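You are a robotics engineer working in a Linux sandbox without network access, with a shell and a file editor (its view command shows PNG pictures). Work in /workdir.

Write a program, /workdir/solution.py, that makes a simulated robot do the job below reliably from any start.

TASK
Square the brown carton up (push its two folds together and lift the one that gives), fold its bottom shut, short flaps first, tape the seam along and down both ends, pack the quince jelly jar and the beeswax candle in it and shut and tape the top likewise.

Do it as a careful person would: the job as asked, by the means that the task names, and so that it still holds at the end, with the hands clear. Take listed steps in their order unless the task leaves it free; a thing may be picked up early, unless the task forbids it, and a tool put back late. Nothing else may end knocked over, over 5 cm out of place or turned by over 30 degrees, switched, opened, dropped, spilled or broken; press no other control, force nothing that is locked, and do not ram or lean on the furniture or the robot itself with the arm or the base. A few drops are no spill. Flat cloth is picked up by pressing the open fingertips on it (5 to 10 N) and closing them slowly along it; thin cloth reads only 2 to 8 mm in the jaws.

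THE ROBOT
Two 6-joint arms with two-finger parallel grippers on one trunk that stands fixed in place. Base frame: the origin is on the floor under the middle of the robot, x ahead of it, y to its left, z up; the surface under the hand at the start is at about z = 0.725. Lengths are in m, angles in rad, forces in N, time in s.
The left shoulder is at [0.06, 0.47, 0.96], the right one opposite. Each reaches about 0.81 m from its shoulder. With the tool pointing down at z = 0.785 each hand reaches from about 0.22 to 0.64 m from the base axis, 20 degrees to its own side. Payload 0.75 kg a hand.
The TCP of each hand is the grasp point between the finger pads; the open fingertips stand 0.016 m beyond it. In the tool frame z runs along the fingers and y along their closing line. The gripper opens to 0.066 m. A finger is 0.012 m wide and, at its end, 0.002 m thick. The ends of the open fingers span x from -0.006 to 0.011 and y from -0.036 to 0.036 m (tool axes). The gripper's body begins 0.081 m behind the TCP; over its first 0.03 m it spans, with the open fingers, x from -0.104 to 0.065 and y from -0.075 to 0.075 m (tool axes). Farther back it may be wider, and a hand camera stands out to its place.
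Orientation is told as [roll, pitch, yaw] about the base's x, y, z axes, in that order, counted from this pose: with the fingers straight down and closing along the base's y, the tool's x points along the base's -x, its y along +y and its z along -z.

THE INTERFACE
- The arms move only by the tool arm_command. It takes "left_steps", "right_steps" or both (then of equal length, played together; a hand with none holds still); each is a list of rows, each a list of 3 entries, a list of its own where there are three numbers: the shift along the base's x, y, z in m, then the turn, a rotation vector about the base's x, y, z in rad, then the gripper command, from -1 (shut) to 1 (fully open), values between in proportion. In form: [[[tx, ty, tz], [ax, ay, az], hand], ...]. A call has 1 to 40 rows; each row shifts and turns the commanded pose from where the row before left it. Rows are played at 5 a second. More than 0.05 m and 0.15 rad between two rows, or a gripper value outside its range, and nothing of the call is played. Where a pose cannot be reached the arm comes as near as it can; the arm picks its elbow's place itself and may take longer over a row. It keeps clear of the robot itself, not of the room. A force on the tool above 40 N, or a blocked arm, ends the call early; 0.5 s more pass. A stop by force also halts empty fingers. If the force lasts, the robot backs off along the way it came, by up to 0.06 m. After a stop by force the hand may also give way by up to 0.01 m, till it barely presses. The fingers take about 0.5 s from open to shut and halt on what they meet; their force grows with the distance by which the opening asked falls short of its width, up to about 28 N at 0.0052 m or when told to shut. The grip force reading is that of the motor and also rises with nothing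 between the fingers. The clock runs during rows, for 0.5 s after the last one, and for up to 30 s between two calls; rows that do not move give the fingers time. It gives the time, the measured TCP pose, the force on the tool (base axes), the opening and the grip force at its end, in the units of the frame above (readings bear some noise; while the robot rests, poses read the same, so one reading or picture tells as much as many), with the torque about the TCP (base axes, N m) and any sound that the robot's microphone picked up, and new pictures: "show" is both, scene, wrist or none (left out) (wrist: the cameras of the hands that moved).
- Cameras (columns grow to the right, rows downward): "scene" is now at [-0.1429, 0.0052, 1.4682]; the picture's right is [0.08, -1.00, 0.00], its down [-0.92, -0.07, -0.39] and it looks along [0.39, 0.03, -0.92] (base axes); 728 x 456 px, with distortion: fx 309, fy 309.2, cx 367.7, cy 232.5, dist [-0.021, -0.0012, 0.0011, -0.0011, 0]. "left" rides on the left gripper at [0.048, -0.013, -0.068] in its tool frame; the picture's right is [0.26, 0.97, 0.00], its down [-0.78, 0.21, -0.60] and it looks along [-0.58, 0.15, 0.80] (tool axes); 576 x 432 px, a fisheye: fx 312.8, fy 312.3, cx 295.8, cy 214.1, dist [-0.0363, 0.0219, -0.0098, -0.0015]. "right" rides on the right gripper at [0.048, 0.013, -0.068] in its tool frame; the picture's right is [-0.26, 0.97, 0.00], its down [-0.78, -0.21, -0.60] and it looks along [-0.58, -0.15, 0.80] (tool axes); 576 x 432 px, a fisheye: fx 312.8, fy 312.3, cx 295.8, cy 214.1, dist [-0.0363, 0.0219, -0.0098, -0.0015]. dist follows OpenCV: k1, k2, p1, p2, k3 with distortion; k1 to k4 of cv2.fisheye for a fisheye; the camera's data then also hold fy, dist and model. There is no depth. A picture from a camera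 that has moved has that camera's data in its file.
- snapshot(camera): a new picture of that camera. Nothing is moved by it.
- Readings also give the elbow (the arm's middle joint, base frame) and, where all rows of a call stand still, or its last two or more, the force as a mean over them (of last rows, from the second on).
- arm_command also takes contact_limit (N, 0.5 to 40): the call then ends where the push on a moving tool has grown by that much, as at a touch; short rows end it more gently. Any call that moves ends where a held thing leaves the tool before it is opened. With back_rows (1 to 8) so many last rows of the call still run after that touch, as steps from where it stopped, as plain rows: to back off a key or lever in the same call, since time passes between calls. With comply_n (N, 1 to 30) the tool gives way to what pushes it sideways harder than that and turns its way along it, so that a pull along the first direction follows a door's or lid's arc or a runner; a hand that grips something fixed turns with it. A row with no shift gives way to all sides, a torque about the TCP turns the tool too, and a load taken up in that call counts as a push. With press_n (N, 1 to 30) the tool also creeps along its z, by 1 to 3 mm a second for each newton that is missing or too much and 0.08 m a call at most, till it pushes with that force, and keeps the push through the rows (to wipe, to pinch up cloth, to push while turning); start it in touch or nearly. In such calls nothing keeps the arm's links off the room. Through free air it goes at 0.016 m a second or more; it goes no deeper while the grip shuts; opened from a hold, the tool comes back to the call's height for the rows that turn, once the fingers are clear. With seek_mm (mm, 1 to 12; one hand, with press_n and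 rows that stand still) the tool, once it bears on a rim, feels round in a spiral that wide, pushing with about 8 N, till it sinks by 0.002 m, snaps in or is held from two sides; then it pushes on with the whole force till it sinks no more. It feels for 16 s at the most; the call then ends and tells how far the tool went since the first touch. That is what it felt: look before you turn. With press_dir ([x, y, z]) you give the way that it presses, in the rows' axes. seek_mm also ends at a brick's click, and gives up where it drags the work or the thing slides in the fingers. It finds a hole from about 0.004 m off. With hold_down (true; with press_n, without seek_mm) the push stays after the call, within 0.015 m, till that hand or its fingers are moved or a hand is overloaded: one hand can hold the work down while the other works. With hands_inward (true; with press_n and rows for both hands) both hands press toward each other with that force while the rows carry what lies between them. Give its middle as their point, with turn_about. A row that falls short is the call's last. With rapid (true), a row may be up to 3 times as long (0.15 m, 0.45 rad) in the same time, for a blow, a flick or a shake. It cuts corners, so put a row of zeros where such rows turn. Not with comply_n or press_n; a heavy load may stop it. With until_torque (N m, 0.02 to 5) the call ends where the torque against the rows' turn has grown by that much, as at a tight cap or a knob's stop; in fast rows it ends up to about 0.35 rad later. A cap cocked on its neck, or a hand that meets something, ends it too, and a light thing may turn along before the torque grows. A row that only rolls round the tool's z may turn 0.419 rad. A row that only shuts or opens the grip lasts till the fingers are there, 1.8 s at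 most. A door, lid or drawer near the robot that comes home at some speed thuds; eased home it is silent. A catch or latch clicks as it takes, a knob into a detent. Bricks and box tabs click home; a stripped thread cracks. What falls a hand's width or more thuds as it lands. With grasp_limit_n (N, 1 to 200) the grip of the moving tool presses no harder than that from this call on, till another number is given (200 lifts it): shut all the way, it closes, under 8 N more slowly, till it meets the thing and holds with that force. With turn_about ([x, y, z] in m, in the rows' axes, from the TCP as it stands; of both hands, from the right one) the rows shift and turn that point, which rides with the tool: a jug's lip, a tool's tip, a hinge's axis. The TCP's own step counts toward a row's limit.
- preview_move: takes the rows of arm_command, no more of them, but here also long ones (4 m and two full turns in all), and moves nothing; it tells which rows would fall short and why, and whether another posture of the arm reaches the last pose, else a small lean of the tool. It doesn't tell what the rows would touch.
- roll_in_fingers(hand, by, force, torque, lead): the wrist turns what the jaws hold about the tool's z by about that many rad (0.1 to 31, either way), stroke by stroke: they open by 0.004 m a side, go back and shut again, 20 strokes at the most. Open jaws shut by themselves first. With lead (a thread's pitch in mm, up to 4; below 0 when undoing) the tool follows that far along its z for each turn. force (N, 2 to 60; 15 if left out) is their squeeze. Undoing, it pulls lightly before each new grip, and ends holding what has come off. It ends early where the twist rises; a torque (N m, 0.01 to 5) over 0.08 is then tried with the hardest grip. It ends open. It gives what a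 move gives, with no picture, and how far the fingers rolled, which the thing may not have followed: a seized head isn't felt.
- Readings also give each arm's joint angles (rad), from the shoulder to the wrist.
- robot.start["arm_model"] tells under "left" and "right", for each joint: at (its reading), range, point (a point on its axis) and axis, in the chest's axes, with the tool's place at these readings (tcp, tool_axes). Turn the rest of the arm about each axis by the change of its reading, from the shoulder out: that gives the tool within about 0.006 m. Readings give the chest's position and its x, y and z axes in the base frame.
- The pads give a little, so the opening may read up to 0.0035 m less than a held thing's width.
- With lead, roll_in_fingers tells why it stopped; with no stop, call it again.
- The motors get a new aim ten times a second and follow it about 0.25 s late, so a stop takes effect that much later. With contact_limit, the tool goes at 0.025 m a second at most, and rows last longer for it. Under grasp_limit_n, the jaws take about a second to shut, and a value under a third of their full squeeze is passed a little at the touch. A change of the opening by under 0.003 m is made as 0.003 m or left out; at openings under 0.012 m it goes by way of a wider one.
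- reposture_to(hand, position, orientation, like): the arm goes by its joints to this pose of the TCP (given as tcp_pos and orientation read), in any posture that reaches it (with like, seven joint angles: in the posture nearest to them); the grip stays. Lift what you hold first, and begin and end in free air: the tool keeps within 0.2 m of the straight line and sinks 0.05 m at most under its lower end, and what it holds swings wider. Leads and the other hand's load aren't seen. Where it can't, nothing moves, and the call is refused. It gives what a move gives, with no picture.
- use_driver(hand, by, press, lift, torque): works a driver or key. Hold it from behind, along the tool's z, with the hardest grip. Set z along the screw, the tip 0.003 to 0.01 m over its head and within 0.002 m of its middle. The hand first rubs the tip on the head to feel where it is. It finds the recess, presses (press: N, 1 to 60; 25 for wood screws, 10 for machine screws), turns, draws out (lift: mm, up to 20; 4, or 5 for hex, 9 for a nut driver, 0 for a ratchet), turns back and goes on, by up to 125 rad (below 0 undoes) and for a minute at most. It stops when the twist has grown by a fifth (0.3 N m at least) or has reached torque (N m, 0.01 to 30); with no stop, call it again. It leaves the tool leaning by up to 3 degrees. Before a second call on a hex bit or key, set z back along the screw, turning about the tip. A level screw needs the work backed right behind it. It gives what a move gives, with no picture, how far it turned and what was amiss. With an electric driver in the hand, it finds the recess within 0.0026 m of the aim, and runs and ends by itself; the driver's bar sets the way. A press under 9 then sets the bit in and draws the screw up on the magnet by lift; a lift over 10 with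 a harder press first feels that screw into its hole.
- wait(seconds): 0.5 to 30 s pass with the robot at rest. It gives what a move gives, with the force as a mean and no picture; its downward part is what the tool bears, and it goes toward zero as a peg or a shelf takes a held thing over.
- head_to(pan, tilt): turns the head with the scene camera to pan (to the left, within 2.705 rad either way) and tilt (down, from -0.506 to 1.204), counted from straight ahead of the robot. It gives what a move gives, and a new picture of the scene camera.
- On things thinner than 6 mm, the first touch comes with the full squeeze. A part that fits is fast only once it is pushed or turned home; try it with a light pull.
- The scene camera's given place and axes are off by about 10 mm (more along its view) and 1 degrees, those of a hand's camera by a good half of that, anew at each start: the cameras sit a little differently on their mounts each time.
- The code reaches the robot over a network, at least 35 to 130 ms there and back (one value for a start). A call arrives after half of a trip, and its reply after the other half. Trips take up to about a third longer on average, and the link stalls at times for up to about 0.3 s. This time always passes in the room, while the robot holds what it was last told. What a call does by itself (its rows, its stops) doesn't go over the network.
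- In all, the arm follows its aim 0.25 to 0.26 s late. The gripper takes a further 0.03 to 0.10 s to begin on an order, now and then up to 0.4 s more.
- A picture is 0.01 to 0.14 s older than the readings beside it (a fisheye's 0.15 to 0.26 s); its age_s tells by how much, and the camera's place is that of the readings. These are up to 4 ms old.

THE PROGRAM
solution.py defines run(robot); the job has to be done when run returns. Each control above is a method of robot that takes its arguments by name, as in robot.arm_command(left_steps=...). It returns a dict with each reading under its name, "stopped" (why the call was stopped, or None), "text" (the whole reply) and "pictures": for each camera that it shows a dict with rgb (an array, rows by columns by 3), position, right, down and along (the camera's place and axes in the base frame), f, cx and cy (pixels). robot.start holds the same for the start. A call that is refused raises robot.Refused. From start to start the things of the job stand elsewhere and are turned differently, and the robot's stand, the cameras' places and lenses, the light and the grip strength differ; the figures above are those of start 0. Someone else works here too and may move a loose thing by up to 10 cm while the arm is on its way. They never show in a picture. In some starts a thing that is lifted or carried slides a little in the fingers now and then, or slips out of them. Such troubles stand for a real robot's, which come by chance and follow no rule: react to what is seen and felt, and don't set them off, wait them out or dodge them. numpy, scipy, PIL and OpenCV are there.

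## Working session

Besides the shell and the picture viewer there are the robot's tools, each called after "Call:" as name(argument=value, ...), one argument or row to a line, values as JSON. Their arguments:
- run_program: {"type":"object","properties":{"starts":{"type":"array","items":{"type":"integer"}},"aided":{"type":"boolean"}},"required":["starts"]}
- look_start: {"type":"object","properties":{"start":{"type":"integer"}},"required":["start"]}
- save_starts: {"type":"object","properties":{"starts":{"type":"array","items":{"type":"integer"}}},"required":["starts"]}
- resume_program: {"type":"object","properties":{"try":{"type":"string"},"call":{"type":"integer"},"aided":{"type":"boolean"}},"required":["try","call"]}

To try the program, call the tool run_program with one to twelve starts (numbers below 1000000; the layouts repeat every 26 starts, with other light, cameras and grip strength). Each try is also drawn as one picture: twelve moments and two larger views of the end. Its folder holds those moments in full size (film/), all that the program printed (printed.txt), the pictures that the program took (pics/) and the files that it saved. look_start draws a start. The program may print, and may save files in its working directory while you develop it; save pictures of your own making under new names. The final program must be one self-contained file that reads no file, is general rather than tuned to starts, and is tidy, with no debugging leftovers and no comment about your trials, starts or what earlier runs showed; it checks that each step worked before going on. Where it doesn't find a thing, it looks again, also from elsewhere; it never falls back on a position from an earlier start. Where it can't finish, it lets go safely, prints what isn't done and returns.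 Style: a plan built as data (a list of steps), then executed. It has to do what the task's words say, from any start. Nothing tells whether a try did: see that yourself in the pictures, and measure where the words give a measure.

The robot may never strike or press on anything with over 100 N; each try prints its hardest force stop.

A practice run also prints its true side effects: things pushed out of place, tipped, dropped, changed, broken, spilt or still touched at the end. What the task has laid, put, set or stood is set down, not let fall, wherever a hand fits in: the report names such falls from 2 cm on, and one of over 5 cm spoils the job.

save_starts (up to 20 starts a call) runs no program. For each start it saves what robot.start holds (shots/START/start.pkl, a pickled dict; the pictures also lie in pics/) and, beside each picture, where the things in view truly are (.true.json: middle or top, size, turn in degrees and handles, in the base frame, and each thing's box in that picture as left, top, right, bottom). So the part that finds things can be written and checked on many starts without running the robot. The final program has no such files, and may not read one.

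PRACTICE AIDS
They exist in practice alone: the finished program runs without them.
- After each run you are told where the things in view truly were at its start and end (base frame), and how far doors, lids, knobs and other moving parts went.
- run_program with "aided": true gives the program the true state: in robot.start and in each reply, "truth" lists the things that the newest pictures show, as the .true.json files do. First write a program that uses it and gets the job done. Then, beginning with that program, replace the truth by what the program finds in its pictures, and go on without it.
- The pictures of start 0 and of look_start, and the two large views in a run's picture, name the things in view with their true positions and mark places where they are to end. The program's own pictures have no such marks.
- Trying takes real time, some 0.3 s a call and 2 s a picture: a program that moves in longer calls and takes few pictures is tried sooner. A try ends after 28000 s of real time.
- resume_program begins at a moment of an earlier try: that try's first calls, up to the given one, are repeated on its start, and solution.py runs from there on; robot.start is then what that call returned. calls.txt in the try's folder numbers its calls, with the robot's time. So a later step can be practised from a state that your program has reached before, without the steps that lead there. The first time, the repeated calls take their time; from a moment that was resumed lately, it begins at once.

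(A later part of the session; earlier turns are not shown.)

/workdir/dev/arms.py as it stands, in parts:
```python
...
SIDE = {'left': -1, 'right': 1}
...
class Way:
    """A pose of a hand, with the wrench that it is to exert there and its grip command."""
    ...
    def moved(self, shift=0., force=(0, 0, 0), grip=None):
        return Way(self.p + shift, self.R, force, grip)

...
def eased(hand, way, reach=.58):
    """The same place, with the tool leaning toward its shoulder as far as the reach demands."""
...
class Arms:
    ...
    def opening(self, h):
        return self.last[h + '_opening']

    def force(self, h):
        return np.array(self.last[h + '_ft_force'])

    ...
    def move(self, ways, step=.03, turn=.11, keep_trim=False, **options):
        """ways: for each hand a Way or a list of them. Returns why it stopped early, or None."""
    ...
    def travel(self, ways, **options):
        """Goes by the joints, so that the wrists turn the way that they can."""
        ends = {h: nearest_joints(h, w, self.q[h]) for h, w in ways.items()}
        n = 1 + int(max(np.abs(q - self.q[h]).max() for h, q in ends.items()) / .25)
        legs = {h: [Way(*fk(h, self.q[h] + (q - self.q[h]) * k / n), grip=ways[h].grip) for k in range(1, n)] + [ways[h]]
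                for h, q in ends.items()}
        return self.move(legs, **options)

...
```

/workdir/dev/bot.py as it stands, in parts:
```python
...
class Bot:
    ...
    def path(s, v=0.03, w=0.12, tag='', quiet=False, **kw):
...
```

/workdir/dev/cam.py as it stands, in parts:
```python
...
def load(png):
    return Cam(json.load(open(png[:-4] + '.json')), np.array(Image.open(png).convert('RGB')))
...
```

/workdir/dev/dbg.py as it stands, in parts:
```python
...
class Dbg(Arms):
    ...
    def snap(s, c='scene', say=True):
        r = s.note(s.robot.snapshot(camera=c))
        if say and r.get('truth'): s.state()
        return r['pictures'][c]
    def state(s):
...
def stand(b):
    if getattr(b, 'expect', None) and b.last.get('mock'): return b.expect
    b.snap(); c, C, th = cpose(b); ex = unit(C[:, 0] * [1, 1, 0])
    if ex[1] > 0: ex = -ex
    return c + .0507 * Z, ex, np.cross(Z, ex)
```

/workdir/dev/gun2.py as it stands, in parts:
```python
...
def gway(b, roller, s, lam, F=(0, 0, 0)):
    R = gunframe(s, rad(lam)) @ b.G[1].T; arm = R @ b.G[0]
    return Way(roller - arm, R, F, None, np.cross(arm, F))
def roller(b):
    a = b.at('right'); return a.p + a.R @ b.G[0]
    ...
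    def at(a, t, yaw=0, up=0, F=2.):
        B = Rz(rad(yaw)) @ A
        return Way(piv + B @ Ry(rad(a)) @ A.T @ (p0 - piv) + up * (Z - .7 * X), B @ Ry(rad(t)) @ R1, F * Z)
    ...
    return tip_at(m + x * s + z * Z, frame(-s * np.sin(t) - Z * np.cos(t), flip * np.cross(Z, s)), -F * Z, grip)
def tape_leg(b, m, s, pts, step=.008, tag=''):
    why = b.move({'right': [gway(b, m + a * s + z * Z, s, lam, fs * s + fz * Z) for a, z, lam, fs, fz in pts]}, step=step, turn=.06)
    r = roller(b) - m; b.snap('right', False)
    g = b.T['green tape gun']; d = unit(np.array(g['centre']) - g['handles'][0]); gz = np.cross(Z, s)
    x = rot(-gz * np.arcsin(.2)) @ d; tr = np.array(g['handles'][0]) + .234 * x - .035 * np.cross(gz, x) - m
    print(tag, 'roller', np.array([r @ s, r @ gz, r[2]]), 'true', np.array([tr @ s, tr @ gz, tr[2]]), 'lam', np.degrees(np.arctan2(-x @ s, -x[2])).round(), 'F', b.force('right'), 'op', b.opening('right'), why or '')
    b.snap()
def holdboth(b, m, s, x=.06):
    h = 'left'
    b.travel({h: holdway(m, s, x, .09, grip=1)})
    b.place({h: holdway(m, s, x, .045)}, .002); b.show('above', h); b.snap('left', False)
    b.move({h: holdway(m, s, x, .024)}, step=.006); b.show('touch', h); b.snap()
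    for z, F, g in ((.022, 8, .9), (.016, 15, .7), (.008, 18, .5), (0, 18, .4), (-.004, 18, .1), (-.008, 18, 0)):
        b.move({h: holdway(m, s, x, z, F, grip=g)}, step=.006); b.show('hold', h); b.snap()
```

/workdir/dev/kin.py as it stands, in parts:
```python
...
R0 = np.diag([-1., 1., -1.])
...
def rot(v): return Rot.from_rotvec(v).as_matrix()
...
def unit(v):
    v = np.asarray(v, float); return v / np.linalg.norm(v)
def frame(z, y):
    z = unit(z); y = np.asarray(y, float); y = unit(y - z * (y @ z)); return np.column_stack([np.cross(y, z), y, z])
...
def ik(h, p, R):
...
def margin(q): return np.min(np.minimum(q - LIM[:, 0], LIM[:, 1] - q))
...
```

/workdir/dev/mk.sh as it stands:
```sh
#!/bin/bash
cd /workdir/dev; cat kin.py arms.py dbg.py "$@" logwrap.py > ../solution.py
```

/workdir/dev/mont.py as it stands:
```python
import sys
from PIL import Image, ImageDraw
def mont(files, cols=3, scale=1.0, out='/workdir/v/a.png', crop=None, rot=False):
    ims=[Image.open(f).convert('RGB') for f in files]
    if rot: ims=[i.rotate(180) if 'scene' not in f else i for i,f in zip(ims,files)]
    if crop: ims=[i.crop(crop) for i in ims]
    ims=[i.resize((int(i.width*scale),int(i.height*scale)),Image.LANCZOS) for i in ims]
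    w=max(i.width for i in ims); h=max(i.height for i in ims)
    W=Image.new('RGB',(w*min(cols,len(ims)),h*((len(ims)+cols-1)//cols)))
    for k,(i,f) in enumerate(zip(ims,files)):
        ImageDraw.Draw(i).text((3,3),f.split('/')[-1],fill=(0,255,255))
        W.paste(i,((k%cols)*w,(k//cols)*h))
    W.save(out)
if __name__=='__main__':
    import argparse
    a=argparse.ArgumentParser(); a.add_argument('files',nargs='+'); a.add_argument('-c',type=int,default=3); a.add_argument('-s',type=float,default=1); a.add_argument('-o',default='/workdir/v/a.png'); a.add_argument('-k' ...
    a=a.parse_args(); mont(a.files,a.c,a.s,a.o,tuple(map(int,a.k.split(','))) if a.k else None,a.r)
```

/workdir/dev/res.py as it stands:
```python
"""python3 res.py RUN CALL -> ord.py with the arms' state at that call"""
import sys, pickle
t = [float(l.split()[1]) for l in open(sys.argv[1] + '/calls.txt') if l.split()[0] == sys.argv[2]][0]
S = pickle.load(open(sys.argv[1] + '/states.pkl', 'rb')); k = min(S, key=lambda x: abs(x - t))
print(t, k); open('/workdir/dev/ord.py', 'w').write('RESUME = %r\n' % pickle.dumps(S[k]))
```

View /workdir/v/a.png

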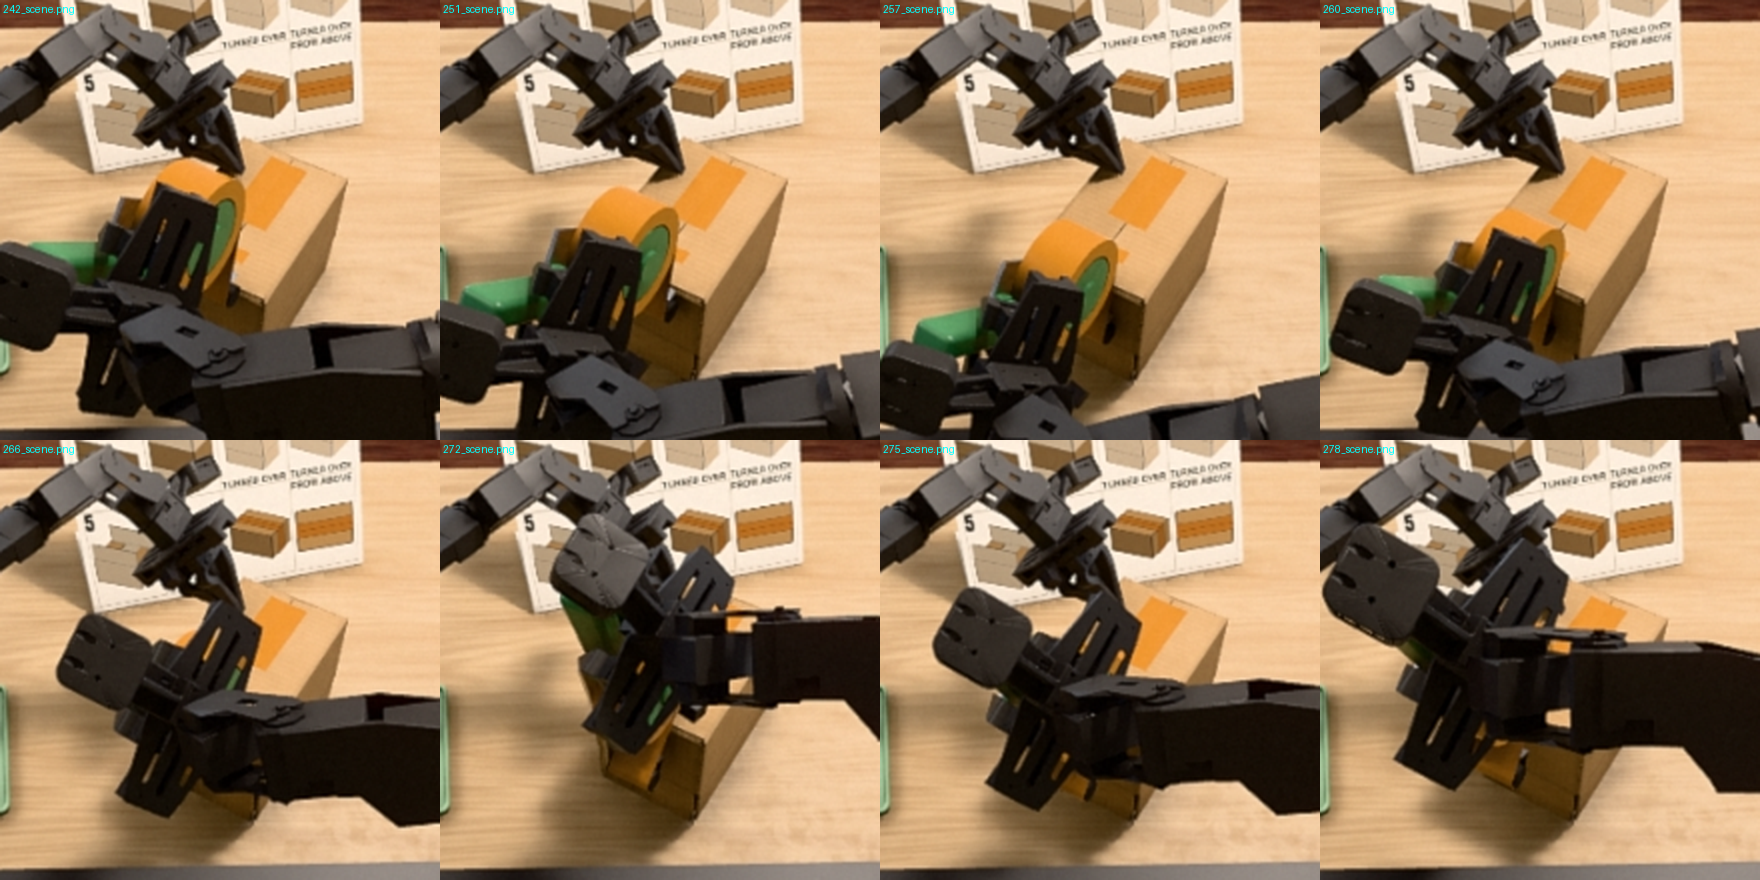

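```bash
cd /workdir/dev; tail -1 ../runs/048_start1/calls.txt; python3 res.py ../runs/048_start1 232; cat >> gun2.py <<'EOF'
def lookway(h, campos, target, y):
    cp = np.array([0.048, 0.013 * SIDE[h], -0.068]); al = unit([-0.58, -0.15 * SIDE[h], 0.80])
    R = frame(np.array(target) - campos, y) @ frame(al, Y).T
    return Way(np.array(campos) - R @ cp, R, grip=1)
def look(b, h, campos, target):
    best = []
    for a in np.linspace(0, 2 * np.pi, 24, endpoint=False):
        d = unit(np.array(target) - campos); u = unit(np.cross(d, Z + [.001, 0, 0]))
        w = lookway(h, np.array(campos), target, rot(a * d) @ u)
        for q in ik(h, w.p, w.R)[:1]:
            if margin(q) > .1 and q[4] > .3 and w.R[2, 2] < -.3: best.append((np.abs(q - b.q[h]).sum(), a, w))
    b.travel({h: min(best)[2]}); return b.snap(h, False)
EOF
cat > e40.py <<'EOF'
def run(robot):
    b = Dbg(robot); b.gun = 0
    m, ex, ey = stand(b); s = -ex; print(m, s); side = np.cross(s, Z)
    b.move({'right': [gway(b, m + .15 * s - .12 * side + .03 * Z, s, 10), gway(b, np.array([.4, -.35, .85]), -X, 0)]}, step=.02)
    b.move({'left': [b.goal['left'].moved(), eased('left', b.goal['left'].moved(.07 * Z + .05 * side))]}); b.snap()
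    look(b, 'left', m + .05 * side + .2 * Z, m)
    look(b, 'left', m + .22 * s + .1 * Z, m + .1 * s - .03 * Z)
    b.travel({'left': Way([.36, .2, 1.05], R0)})
    look(b, 'left', m - .2 * s + .16 * side + .04 * Z, m - .1 * s - .03 * Z)
EOF
./mk.sh box.py gun2.py ord.py e40.py; python3 mock.py ../runs/048_start1 -1 2>&1| grep -v TRUE | grep '##\|!!\|rror\|Troub'
```

```text
232 336.8 s snapshot
336.8 336.6
ValueError: min() iterable argument is empty
```

```bash
cd /workdir/dev; sed -i '$ d' e40.py; ./mk.sh box.py gun2.py ord.py e40.py; python3 mock.py ../runs/048_start1 -1 2>&1| grep -v TRUE | grep '##\|!!\|rror\|Troub'
```

```text
(no output)
```

Call:
resume_program(
  try="runs/048_start1",
  call=232,
  aided=true,
)

```text
start 1: the program ran to its end; ended at 356 s after 9 calls; force stops 0; side effects: gift tape gun is still touched; picture: runs/049_start1/film.png
truly, at the start (base frame, m): brown carton middle [0.388, 0.061, 0.727], turned -83.0 degrees; quince jelly jar middle [0.427, 0.333, 0.763], turned -81.0 degrees; brown carton inside top [0.344, 0.055, 0.793], turned -83.0 degrees; beeswax candle middle [0.338, 0.319, 0.76], turned 9.0 degrees; brown carton back bottom flap middle [0.322, -0.079, 0.735], turned to 0.0 degrees (shut 90.0, open 0.0); brown carton back wall middle [0.405, -0.068, 0.735], turned to 178.0 degrees (shut 90.0, open 0.0); brown carton front bottom flap middle [0.305, 0.05, 0.727], turned to 0.0 degrees (shut 90.0, open 0.0); brown carton left bottom flap middle [0.304, 0.085, 0.733], turned to 0.0 degrees (shut 90.0, open 0.0); brown carton back top flap middle [0.488, -0.057, 0.735], turned to 0.0 degrees (shut 90.0, open 0.0); brown carton left wall middle [0.384, 0.096, 0.733], turned to 2.0 degrees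 (shut 90.0, open 0.0); brown carton front top flap middle [0.471, 0.072, 0.727], turned to 0.0 degrees (shut 90.0, open 0.0); brown carton left top flap middle [0.463, 0.106, 0.733], turned to 0.0 degrees (shut 90.0, open 0.0); gift tray middle [0.383, 0.326, 0.732], turned -81.0 degrees; green tape gun middle [0.35, -0.374, 0.754], turned 2.0 degrees; carton leaflet middle [0.774, -0.034, 0.858], turned -77.0 degrees
truly, at the end (base frame, m): brown carton middle [0.424, 0.058, 0.828], turned 87.0 degrees; quince jelly jar middle [0.427, 0.333, 0.763], turned -81.0 degrees; beeswax candle middle [0.338, 0.319, 0.76], turned 9.0 degrees; green tape gun middle [0.447, -0.343, 1.006], turned 126.0 degrees; brown carton left top flap middle [0.348, 0.128, 0.93], turned to 0.0 degrees (shut 90.0, open 0.0); brown carton left wall middle [0.428, 0.124, 0.93], turned to 89.5 degrees (shut 90.0, open 0.0); brown carton left bottom flap middle [0.467, 0.122, 0.898], turned to 102.6 degrees (shut 90.0, open 0.0); brown carton back top flap middle [0.348, 0.192, 0.829], turned to 7.5 degrees (shut 90.0, open 0.0); brown carton back wall middle [0.431, 0.191, 0.829], turned to 90.5 degrees (shut 90.0, open 0.0); brown carton front top flap middle [0.341, 0.062, 0.828], turned to -1.3 degrees (shut 90.0, open 0.0); brown carton front bottom flap middle [0.476, 0.088, 0.829], turned to 91.2 degrees (shut 90.0, open 0.0); brown carton right bottom flap middle [0.467, 0.123, 0.759], turned to 102.5 degrees (shut 90.0, open 0.0); brown carton right top flap middle [0.348, 0.13, 0.728], turned to 1.3 degrees (shut 90.0, open 0.0); brown carton right wall middle [0.428, 0.126, 0.727], turned to 89.5 degrees (shut 90.0, open 0.0); gift tray middle [0.383, 0.326, 0.732], turned -81.0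 degrees
truly, parts that move: brown carton back bottom flap turns from 90 (shut) to 0 (open) degrees: 0 at the start, 0 to 91.5 on the way, 91.2 at the end; brown carton back wall turns from 90 (shut) to 0 (open) degrees: 178 at the start, 90.5 to 178 on the way, 90.5 at the end; brown carton front bottom flap turns from 90 (shut) to 0 (open) degrees: 0 at the start, 0 to 91.5 on the way, 91.2 at the end; brown carton left bottom flap turns from 90 (shut) to 0 (open) degrees: 0 at the start, 0 to 108 on the way, 102.6 at the end; brown carton back top flap turns from 90 (shut) to 0 (open) degrees: 0 at the start, -0.4 to 19.8 on the way, 7.5 at the end; brown carton left wall turns from 90 (shut) to 0 (open) degrees: 2 at the start, 2 to 89.5 on the way, 89.5 at the end; brown carton front top flap turns from 90 (shut) to 0 (open) degrees: 0 at the start, -1.9 to 2.1 on the way, -1.3 at the end; brown carton left top flap turns from 90 (shut) to 0 (open) degrees: 0 at the start, -0.1 to 0 on the way, 0 at the end
   TRUE wall 89 b[107 108 92 92] t[-0 ? 2 -0] ton [0.367, -0.118, 0.841] y-32.0 t90
[ 0.403 -0.062  0.892] [-0.849  0.529 -0.   ]
   TRUE wall 89 b[106 104 91 91] t[-0 ? 1 0] ton [0.406, -0.063, 0.865] y-30.0 t73
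```

```bash
cd /workdir; python3 dev/mont.py $(ls runs/049_start1/pics/*.png | tail -3) runs/049_start1/film/11* -c 2 -s 1.2
```

```text
(no output)
```

View /workdir/v/a.png

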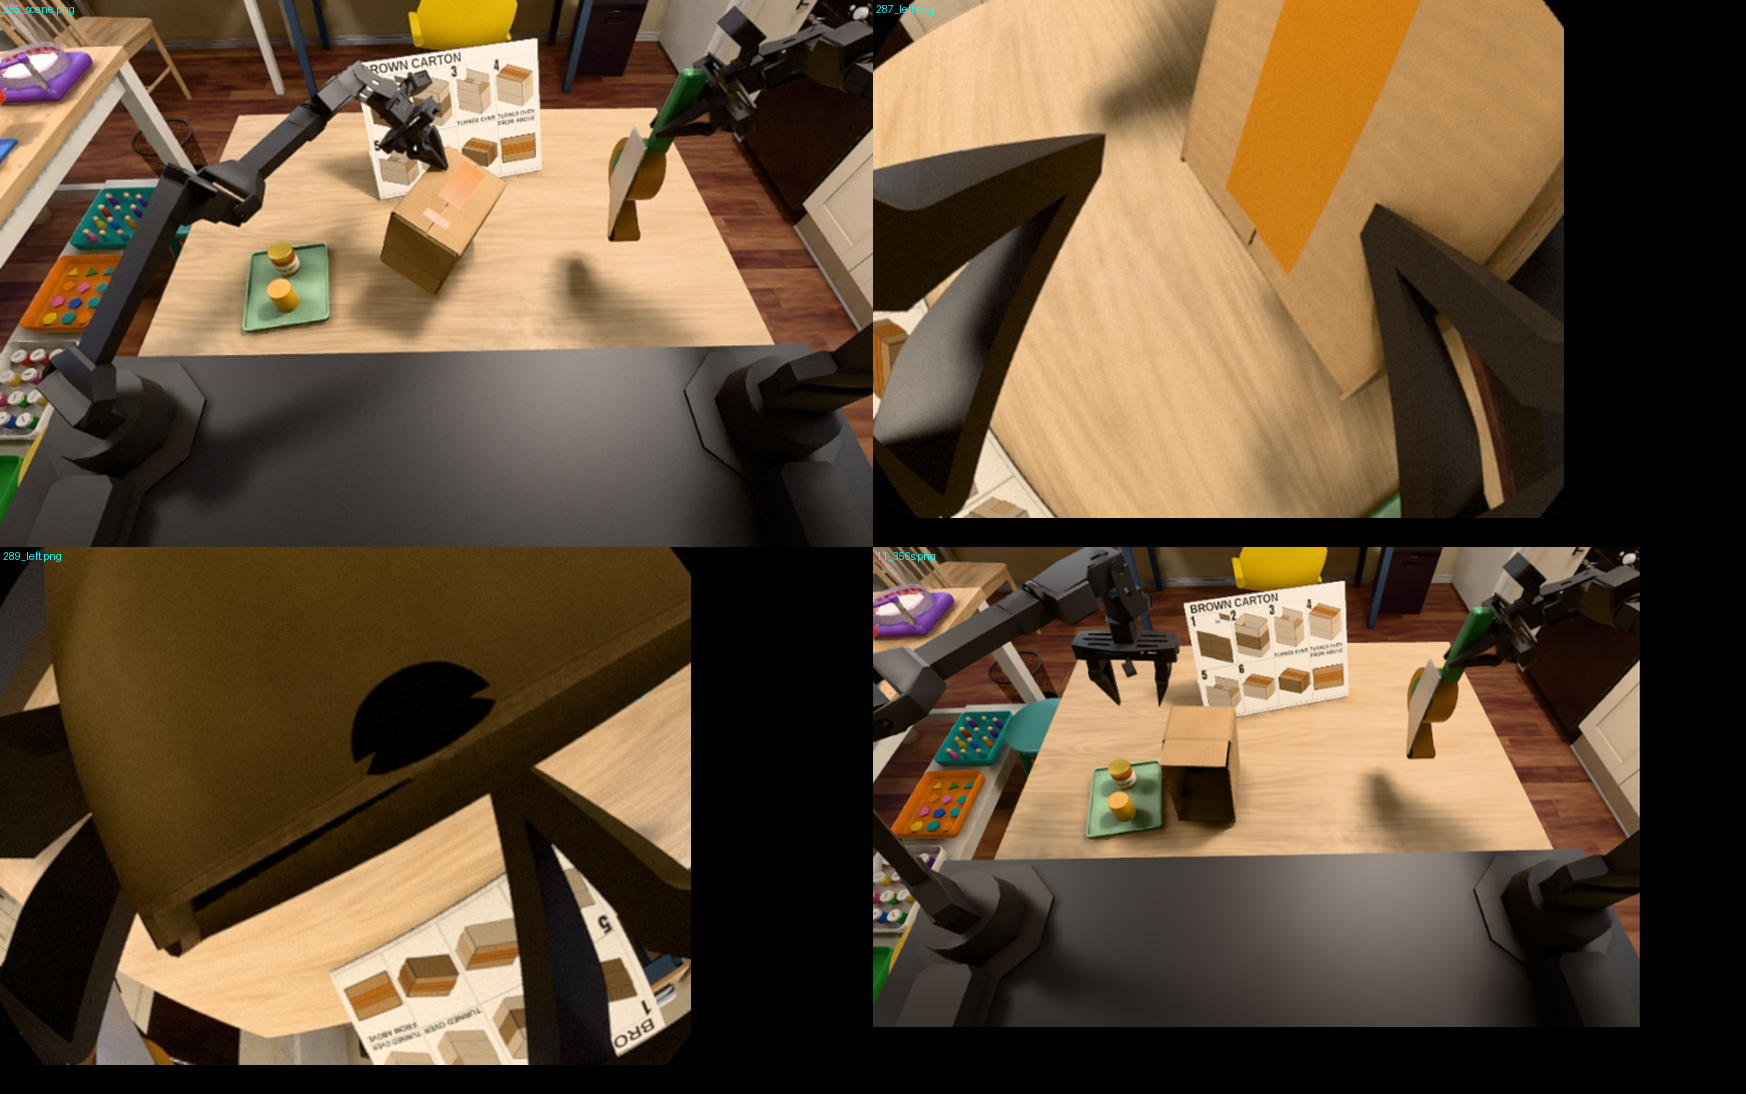

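```bash
cd /workdir/dev; cat > rips.py <<'EOF'
import pickle, sys, os
for run in sys.argv[1:]:
    if not os.path.exists(run + '/log.pkl'): continue
    log = pickle.load(open(run + '/log.pkl', 'rb')); t0 = 0
    for i, (n, kw, r) in enumerate(log):
        hd = [l for l in r.get('text', '').split('\n') if 'heard' in l]
        if hd: print(run[-10:], i, len(kw.get('right_steps', [])), r.get('clock'), r.get('right_ft_force'), r.get('right_ft_torque'), hd)
EOF
python3 rips.py ../runs/0{12,14,15,45,46,47,48,49}*; python3 mont.py ../runs/049_start1/pics/285_scene.png ../runs/048_start1/pics/257_scene.png -c 2 -s 6 -k 360,120,460,240
```

```text
015_start0 3 5 28.8 [3.7, 0.5, 0.7] [-0.08, 0.05, 0.06] ['heard: thud, thud']
045_start1 20 23 263.1 [8.0, -0.4, -2.6] [-0.4, -0.75, 0.01] ['heard: rip']
046_start1 6 7 267.8 [-3.5, -2.0, -6.0] [0.14, 0.01, -0.08] ['heard: rip']
046_start1 18 8 275.4 [4.8, 2.1, 0.2] [0.03, 0.16, 0.04] ['heard: rip']
046_start1 21 8 277.9 [3.4, 1.8, 0.1] [0.04, 0.11, 0.01] ['heard: rip']
047_start1 21 17 263.8 [0.0, -0.7, -5.3] [0.06, -0.08, -0.04] ['heard: rip']
047_start1 24 19 268.4 [3.6, 0.7, 2.5] [0.15, 0.15, 0.03] ['heard: rip']
047_start1 27 17 272.6 [2.3, 1.4, 2.2] [0.02, 0.19, 0.05] ['heard: rip, rip']
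047_start1 35 40 294.9 [-0.4, -2.3, 2.1] [-0.1, -0.08, -0.02] ['heard: rip, rip, rip, rip']
047_start1 41 26 310.1 [-0.6, -3.1, -3.5] [0.08, 0.1, 0.05] ['heard: rip']
047_start1 47 5 315.7 [-1.0, 0.1, 4.9] [-0.5, -0.76, -0.06] ['heard: rip']
047_start1 50 8 318.1 [-1.3, 1.6, 5.5] [-0.66, -1.03, 0.07] ['heard: rip']
048_start1 20 8 323.5 [-2.8, 5.5, -4.0] [0.42, 0.45, -0.02] ['heard: snap']
```

View /workdir/v/a.png

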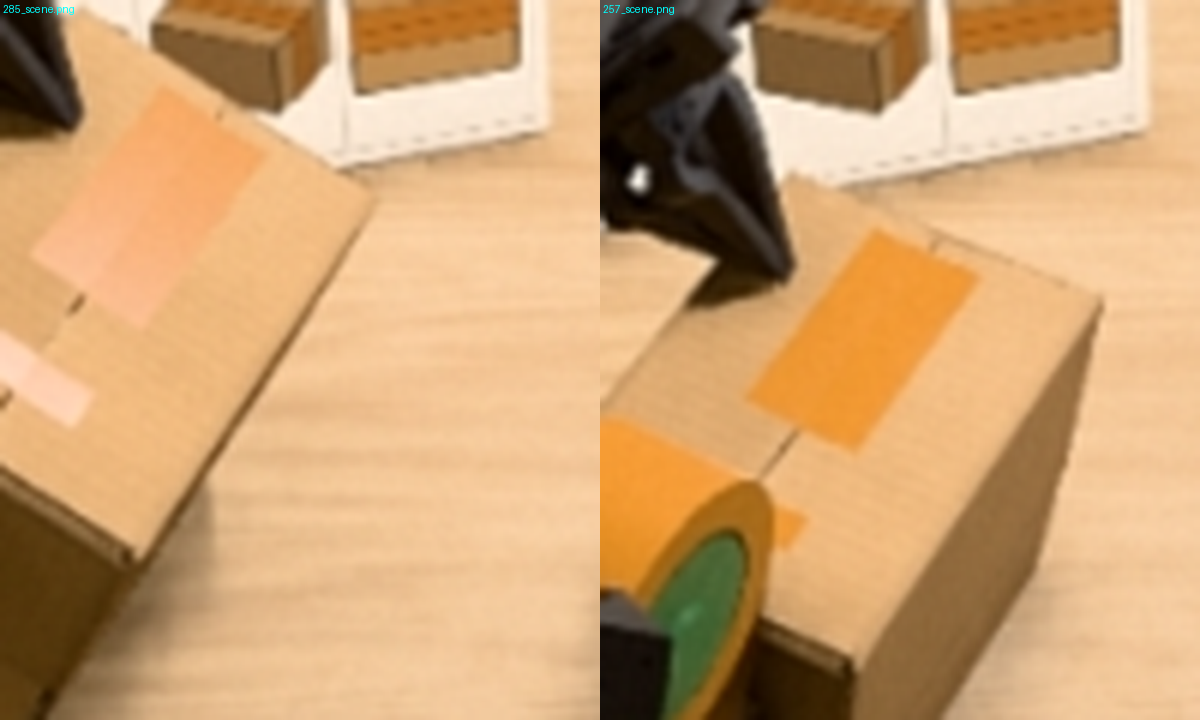

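```bash
cd /workdir/dev; sed -n '170,176p' ../runs/047_start1/calls.txt | tr '\n' ' '; python3 res.py ../runs/047_start1 175; python3 - <<'EOF'
s = open('gun2.py').read()
a = s.index('def tape_leg'); b = s.index('def holdboth')
s = s[:a] + '''def tape_leg(b, m, s, pts, step=.008, tag='', lat=0, scene=False):
    gz = np.cross(Z, s)
    why = b.move({'right': [gway(b, m + a * s + z * Z + lat * gz, s, lam, fs * s + fz * Z) for a, z, lam, fs, fz in pts]}, step=step, turn=.06)
    r = roller(b) - m; b.snap('right', False)
    g = b.T['green tape gun']; d = unit(np.array(g['centre']) - g['handles'][0]); a = b.at('right')
    y = -a.R[:, 1]; z = unit(np.cross(d, y)); x = rot(-z * np.arcsin(.185)) @ d; tr = np.array(g['handles'][0]) + .234 * x - .034 * np.cross(z, x) - m
    f = lambda v: '%4.0f %3.0f %4.0f' % (v @ s * 1e3, v @ gz * 1e3, v[2] * 1e3); F = b.force('right')
    print(tag, 'read', f(r), '| true', f(tr), 'lam %.0f tilt %.0f' % (np.degrees(np.arctan2(-x @ s, -x[2])), np.degrees(x @ gz)), '| Fs %.1f Fz %.1f T %.2f' % (F @ s, F[2], b.last['right_ft_torque'] @ gz), 'op', b.opening('right'), why or '')
    if scene: b.snap(say=False)
''' + s[b:]
open('gun2.py', 'w').write(s)
EOF
cat > e41.py <<'EOF'
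def run(robot):
    b = Dbg(robot); b.gun = 0
    m, ex, ey = stand(b); s = -ex; side = np.cross(s, Z)
    a = b.at('left')
    b.move({'left': [a.moved(), a.moved(.03 * Z)]}, step=.006)
    b.move({'left': a.moved(.05 * Z + .06 * s + .16 * side)}); b.snap()
    for k, x in enumerate(np.linspace(-.07, .08, 11)):
        if MODE == 'force': tape_leg(b, m, s, [(x, .016, 0, 1, -10 + k)], .004, tag=str(10 - k), lat=-.004)
        if MODE == 'lat': tape_leg(b, m, s, [(x, .016, 0, 1, -12)], .004, tag=str(k), lat=.003 * k)
        if MODE == 'lam': tape_leg(b, m, s, [(x, .016, 6 * k, 1, -12)], .004, tag=str(k), lat=-.004)
    tape_leg(b, m, s, [(.085, .03, 10, 0, 0), (.11, .03, 55, 0, 0), (.15, 0, 55, 0, 0)], .008, tag='off', scene=True); b.state()
EOF
echo "MODE='force'" > md.py; ./mk.sh box.py gun2.py ord.py md.py e41.py; python3 mock.py ../runs/047_start1 26 2>&1| grep -v TRUE | grep '##\|!!\|rror\|Troub'
```

```text
170 263.8 s arm_command 171 263.8 s snapshot 172 263.9 s snapshot 173 268.4 s arm_command 174 268.4 s snapshot 175 268.6 s snapshot 176 272.6 s arm_command 268.6 268.4
```

Call:
resume_program(
  try="runs/047_start1",
  call=175,
  aided=true,
)

```text
start 1: the program ran to its end; ended at 299 s after 29 calls; force stops 0; side effects: gift tape gun is still touched; picture: runs/050_start1/film.png
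truly, at the start (base frame, m): brown carton middle [0.388, 0.061, 0.727], turned -83.0 degrees; quince jelly jar middle [0.427, 0.333, 0.763], turned -81.0 degrees; brown carton inside top [0.344, 0.055, 0.793], turned -83.0 degrees; beeswax candle middle [0.338, 0.319, 0.76], turned 9.0 degrees; brown carton back bottom flap middle [0.322, -0.079, 0.735], turned to 0.0 degrees (shut 90.0, open 0.0); brown carton back wall middle [0.405, -0.068, 0.735], turned to 178.0 degrees (shut 90.0, open 0.0); brown carton front bottom flap middle [0.305, 0.05, 0.727], turned to 0.0 degrees (shut 90.0, open 0.0); brown carton left bottom flap middle [0.304, 0.085, 0.733], turned to 0.0 degrees (shut 90.0, open 0.0); brown carton back top flap middle [0.488, -0.057, 0.735], turned to 0.0 degrees (shut 90.0, open 0.0); brown carton left wall middle [0.384, 0.096, 0.733], turned to 2.0 degrees (shut 90.0, open 0.0); brown carton front top flap middle [0.471, 0.072, 0.727], turned to 0.0 degrees (shut 90.0, open 0.0); brown carton left top flap middle [0.463, 0.106, 0.733], turned to 0.0 degrees (shut 90.0, open 0.0); gift tray middle [0.383, 0.326, 0.732], turned -81.0 degrees; green tape gun middle [0.35, -0.374, 0.754], turned 2.0 degrees; carton leaflet middle [0.774, -0.034, 0.858], turned -77.0 degrees
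truly, at the end (base frame, m): brown carton middle [0.367, -0.118, 0.841], turned -32.0 degrees; quince jelly jar middle [0.427, 0.333, 0.763], turned -81.0 degrees; brown carton inside top [0.402, -0.061, 0.886], turned -32.0 degrees; beeswax candle middle [0.338, 0.319, 0.76], turned 9.0 degrees; green tape gun middle [0.213, 0.05, 1.021], turned -36.0 degrees; brown carton left bottom flap middle [0.344, -0.025, 0.881], turned to 102.2 degrees (shut 90.0, open 0.0); brown carton back bottom flap middle [0.421, -0.033, 0.891], turned to 91.4 degrees (shut 90.0, open 0.0); brown carton back wall middle [0.438, -0.005, 0.841], turned to 90.6 degrees (shut 90.0, open 0.0); brown carton left wall middle [0.316, -0.008, 0.841], turned to 89.4 degrees (shut 90.0, open 0.0); brown carton front bottom flap middle [0.384, -0.09, 0.892], turned to 90.8 degrees (shut 90.0, open 0.0); brown carton left top flap middle [0.316, -0.007, 0.762], turned to -0.1 degrees (shut 90.0, open 0.0); brown carton right bottom flap middle [0.462, -0.098, 0.879], turned to 105.7 degrees (shut 90.0, open 0.0); gift tray middle [0.383, 0.326, 0.732], turned -81.0 degrees; brown carton front top flap middle [0.367, -0.117, 0.758], turned to 1.6 degrees (shut 90.0, open 0.0); brown carton right top flap middle [0.489, -0.115, 0.762], turned to -0.0 degrees (shut 90.0, open 0.0); carton leaflet middle [0.774, -0.034, 0.858], turned -77.0 degrees
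truly, parts that move: brown carton back bottom flap turns from 90 (shut) to 0 (open) degrees: 0 at the start, 0 to 91.6 on the way, 91.4 at the end; brown carton back wall turns from 90 (shut) to 0 (open) degrees: 178 at the start, 90.6 to 178 on the way, 90.6 at the end; brown carton front bottom flap turns from 90 (shut) to 0 (open) degrees: 0 at the start, 0 to 92 on the way, 90.8 at the end; brown carton left bottom flap turns from 90 (shut) to 0 (open) degrees: 0 at the start, 0 to 114.5 on the way, 102.2 at the end; brown carton back top flap turns from 90 (shut) to 0 (open) degrees: 0 at the start, 0 to 0 on the way, 0 at the end; brown carton left wall turns from 90 (shut) to 0 (open) degrees: 2 at the start, 2 to 89.4 on the way, 89.4 at the end; brown carton front top flap turns from 90 (shut) to 0 (open) degrees: 0 at the start, 0 to 1.9 on the way, 1.6 at the end; brown carton left top flap turns from 90 (shut) to 0 (open) degrees: 0 at the start, -0.1 to 0 on the way, -0.1 at the end
   TRUE wall 89 b[115 109 92 92] t[-0 0 2 ?] ton [0.367, -0.118, 0.841] y-32.0 t90
   TRUE wall 89 b[103 107 91 92] t[-0 0 2 ?] ton [0.367, -0.118, 0.841] y-32.0 t90
10 read  -68  -1   14 | true  -64   6   14 lam -3 tilt 3 | Fs -3.5 Fz 5.5 T -0.24 op 0.0216 
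   )) heard: rip
9 read  -50  -1   14 | true  -47   6   14 lam -3 tilt 3 | Fs -2.3 Fz 3.9 T -0.28 op 0.0216 
   )) heard: rip
8 read  -36  -1   14 | true  -33   6   14 lam -3 tilt 3 | Fs -1.9 Fz 3.7 T -0.24 op 0.0216 
   )) heard: rip
7 read  -20  -2   15 | true  -18   7   14 lam -2 tilt 3 | Fs -1.0 Fz 0.8 T -0.20 op 0.0216 
   )) heard: rip
6 read   -7  -2   15 | true   -6   7   14 lam -2 tilt 3 | Fs -2.9 Fz 1.5 T -0.19 op 0.0216 
5 read   11  -3   15 | true   13   5   14 lam -2 tilt 3 | Fs -1.2 Fz 0.4 T -0.17 op 0.0216 
4 read   26  -3   15 | true   27   7   14 lam -2 tilt 3 | Fs -1.0 Fz -0.2 T -0.20 op 0.0216 
3 read   41  -4   15 | true   39   7   15 lam -1 tilt 3 | Fs -2.1 Fz -1.8 T -0.10 op 0.0216 
2 read   58  -4   15 | true   57   7   14 lam -2 tilt 3 | Fs -1.1 Fz -1.9 T -0.11 op 0.0216 
1 read   73  -4   16 | true   70   7   15 lam -1 tilt 3 | Fs -0.5 Fz -3.1 T -0.10 op 0.0216 
0 read   87  -5   18 | true   85   5   16 lam -2 tilt 3 | Fs 0.2 Fz -3.3 T -0.10 op 0.0216 
   )) heard: snap
off read  151  -1    6 | true  134  15    8 lam 56 tilt 4 | Fs -2.6 Fz -4.5 T -0.40 op 0.0216 
   TRUE wall 89 b[102 106 91 91] t[-0 0 2 ?] ton [0.367, -0.118, 0.841] y-32.0 t90
```

```bash
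cd /workdir; ls runs | tail -8; ls runs/050_start1 runs/050_start1/pics | head -60; cd dev; wc -l *.py; cat e41.py; cat md.py
```

```text
043_start1
044_start1
045_start1
046_start1
047_start1
048_start1
049_start1
050_start1
runs/050_start1:
calls.txt
film
film.png
log.pkl
pics
printed.txt
solution.py
states.pkl

runs/050_start1/pics:
219_scene.json
219_scene.png
220_scene.json
220_scene.png
223_scene.json
223_scene.png
225_right.json
225_right.png
227_right.json
227_right.png
229_right.json
229_right.png
231_right.json
231_right.png
233_right.json
233_right.png
235_right.json
235_right.png
237_right.json
237_right.png
239_right.json
239_right.png
241_right.json
241_right.png
244_right.json
244_right.png
246_right.json
246_right.png
248_right.json
248_right.png
249_scene.json
249_scene.png
   186 arms.py
    42 base0.py
   107 bot.py
    67 box.py
    37 cam.py
    58 dbg.py
    14 e1.py
    27 e10.py
     7 e11.py
     9 e12.py
    18 e13.py
    15 e14.py
    22 e15.py
     7 e16.py
    14 e17.py
     8 e18.py
    14 e19.py
    24 e2.py
     7 e20.py
     4 e21.py
     9 e22.py
    16 e23.py
    19 e24.py
    17 e25.py
     9 e26.py
     7 e27.py
    10 e28.py
     6 e29.py
    12 e3.py
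    10 e30.py
    24 e31.py
    23 e32.py
    19 e33.py
     7 e34.py
    12 e35.py
    14 e36.py
    21 e37.py
    25 e38.py
    13 e39.py
    16 e4.py
     8 e40.py
    11 e41.py
    25 e5.py
    26 e6.py
    40 e7.py
     8 e8.py
     4 e9.py
    23 fric.py
    33 geo.py
    35 gun.py
    62 gun2.py
    44 kin.py
    10 lg.py
    18 logwrap.py
     1 md.py
    70 mock.py
    17 mont.py
     1 ord.py
     7 order.py
     5 res.py
     7 rips.py
    21 stiff.py
    13 t1.py
    18 t2.py
    16 t3.py
    20 t4.py
    17 t5.py
    25 t6.py
     4 t7.py
     9 t8.py
  1574 total
def run(robot):
    b = Dbg(robot); b.gun = 0
    m, ex, ey = stand(b); s = -ex; side = np.cross(s, Z)
    a = b.at('left')
    b.move({'left': [a.moved(), a.moved(.03 * Z)]}, step=.006)
    b.move({'left': a.moved(.05 * Z + .06 * s + .16 * side)}); b.snap()
    for k, x in enumerate(np.linspace(-.07, .08, 11)):
        if MODE == 'force': tape_leg(b, m, s, [(x, .016, 0, 1, -10 + k)], .004, tag=str(10 - k), lat=-.004)
        if MODE == 'lat': tape_leg(b, m, s, [(x, .016, 0, 1, -12)], .004, tag=str(k), lat=.003 * k)
        if MODE == 'lam': tape_leg(b, m, s, [(x, .016, 6 * k, 1, -12)], .004, tag=str(k), lat=-.004)
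    tape_leg(b, m, s, [(.085, .03, 10, 0, 0), (.11, .03, 55, 0, 0), (.15, 0, 55, 0, 0)], .008, tag='off', scene=True); b.state()
MODE='force'
```

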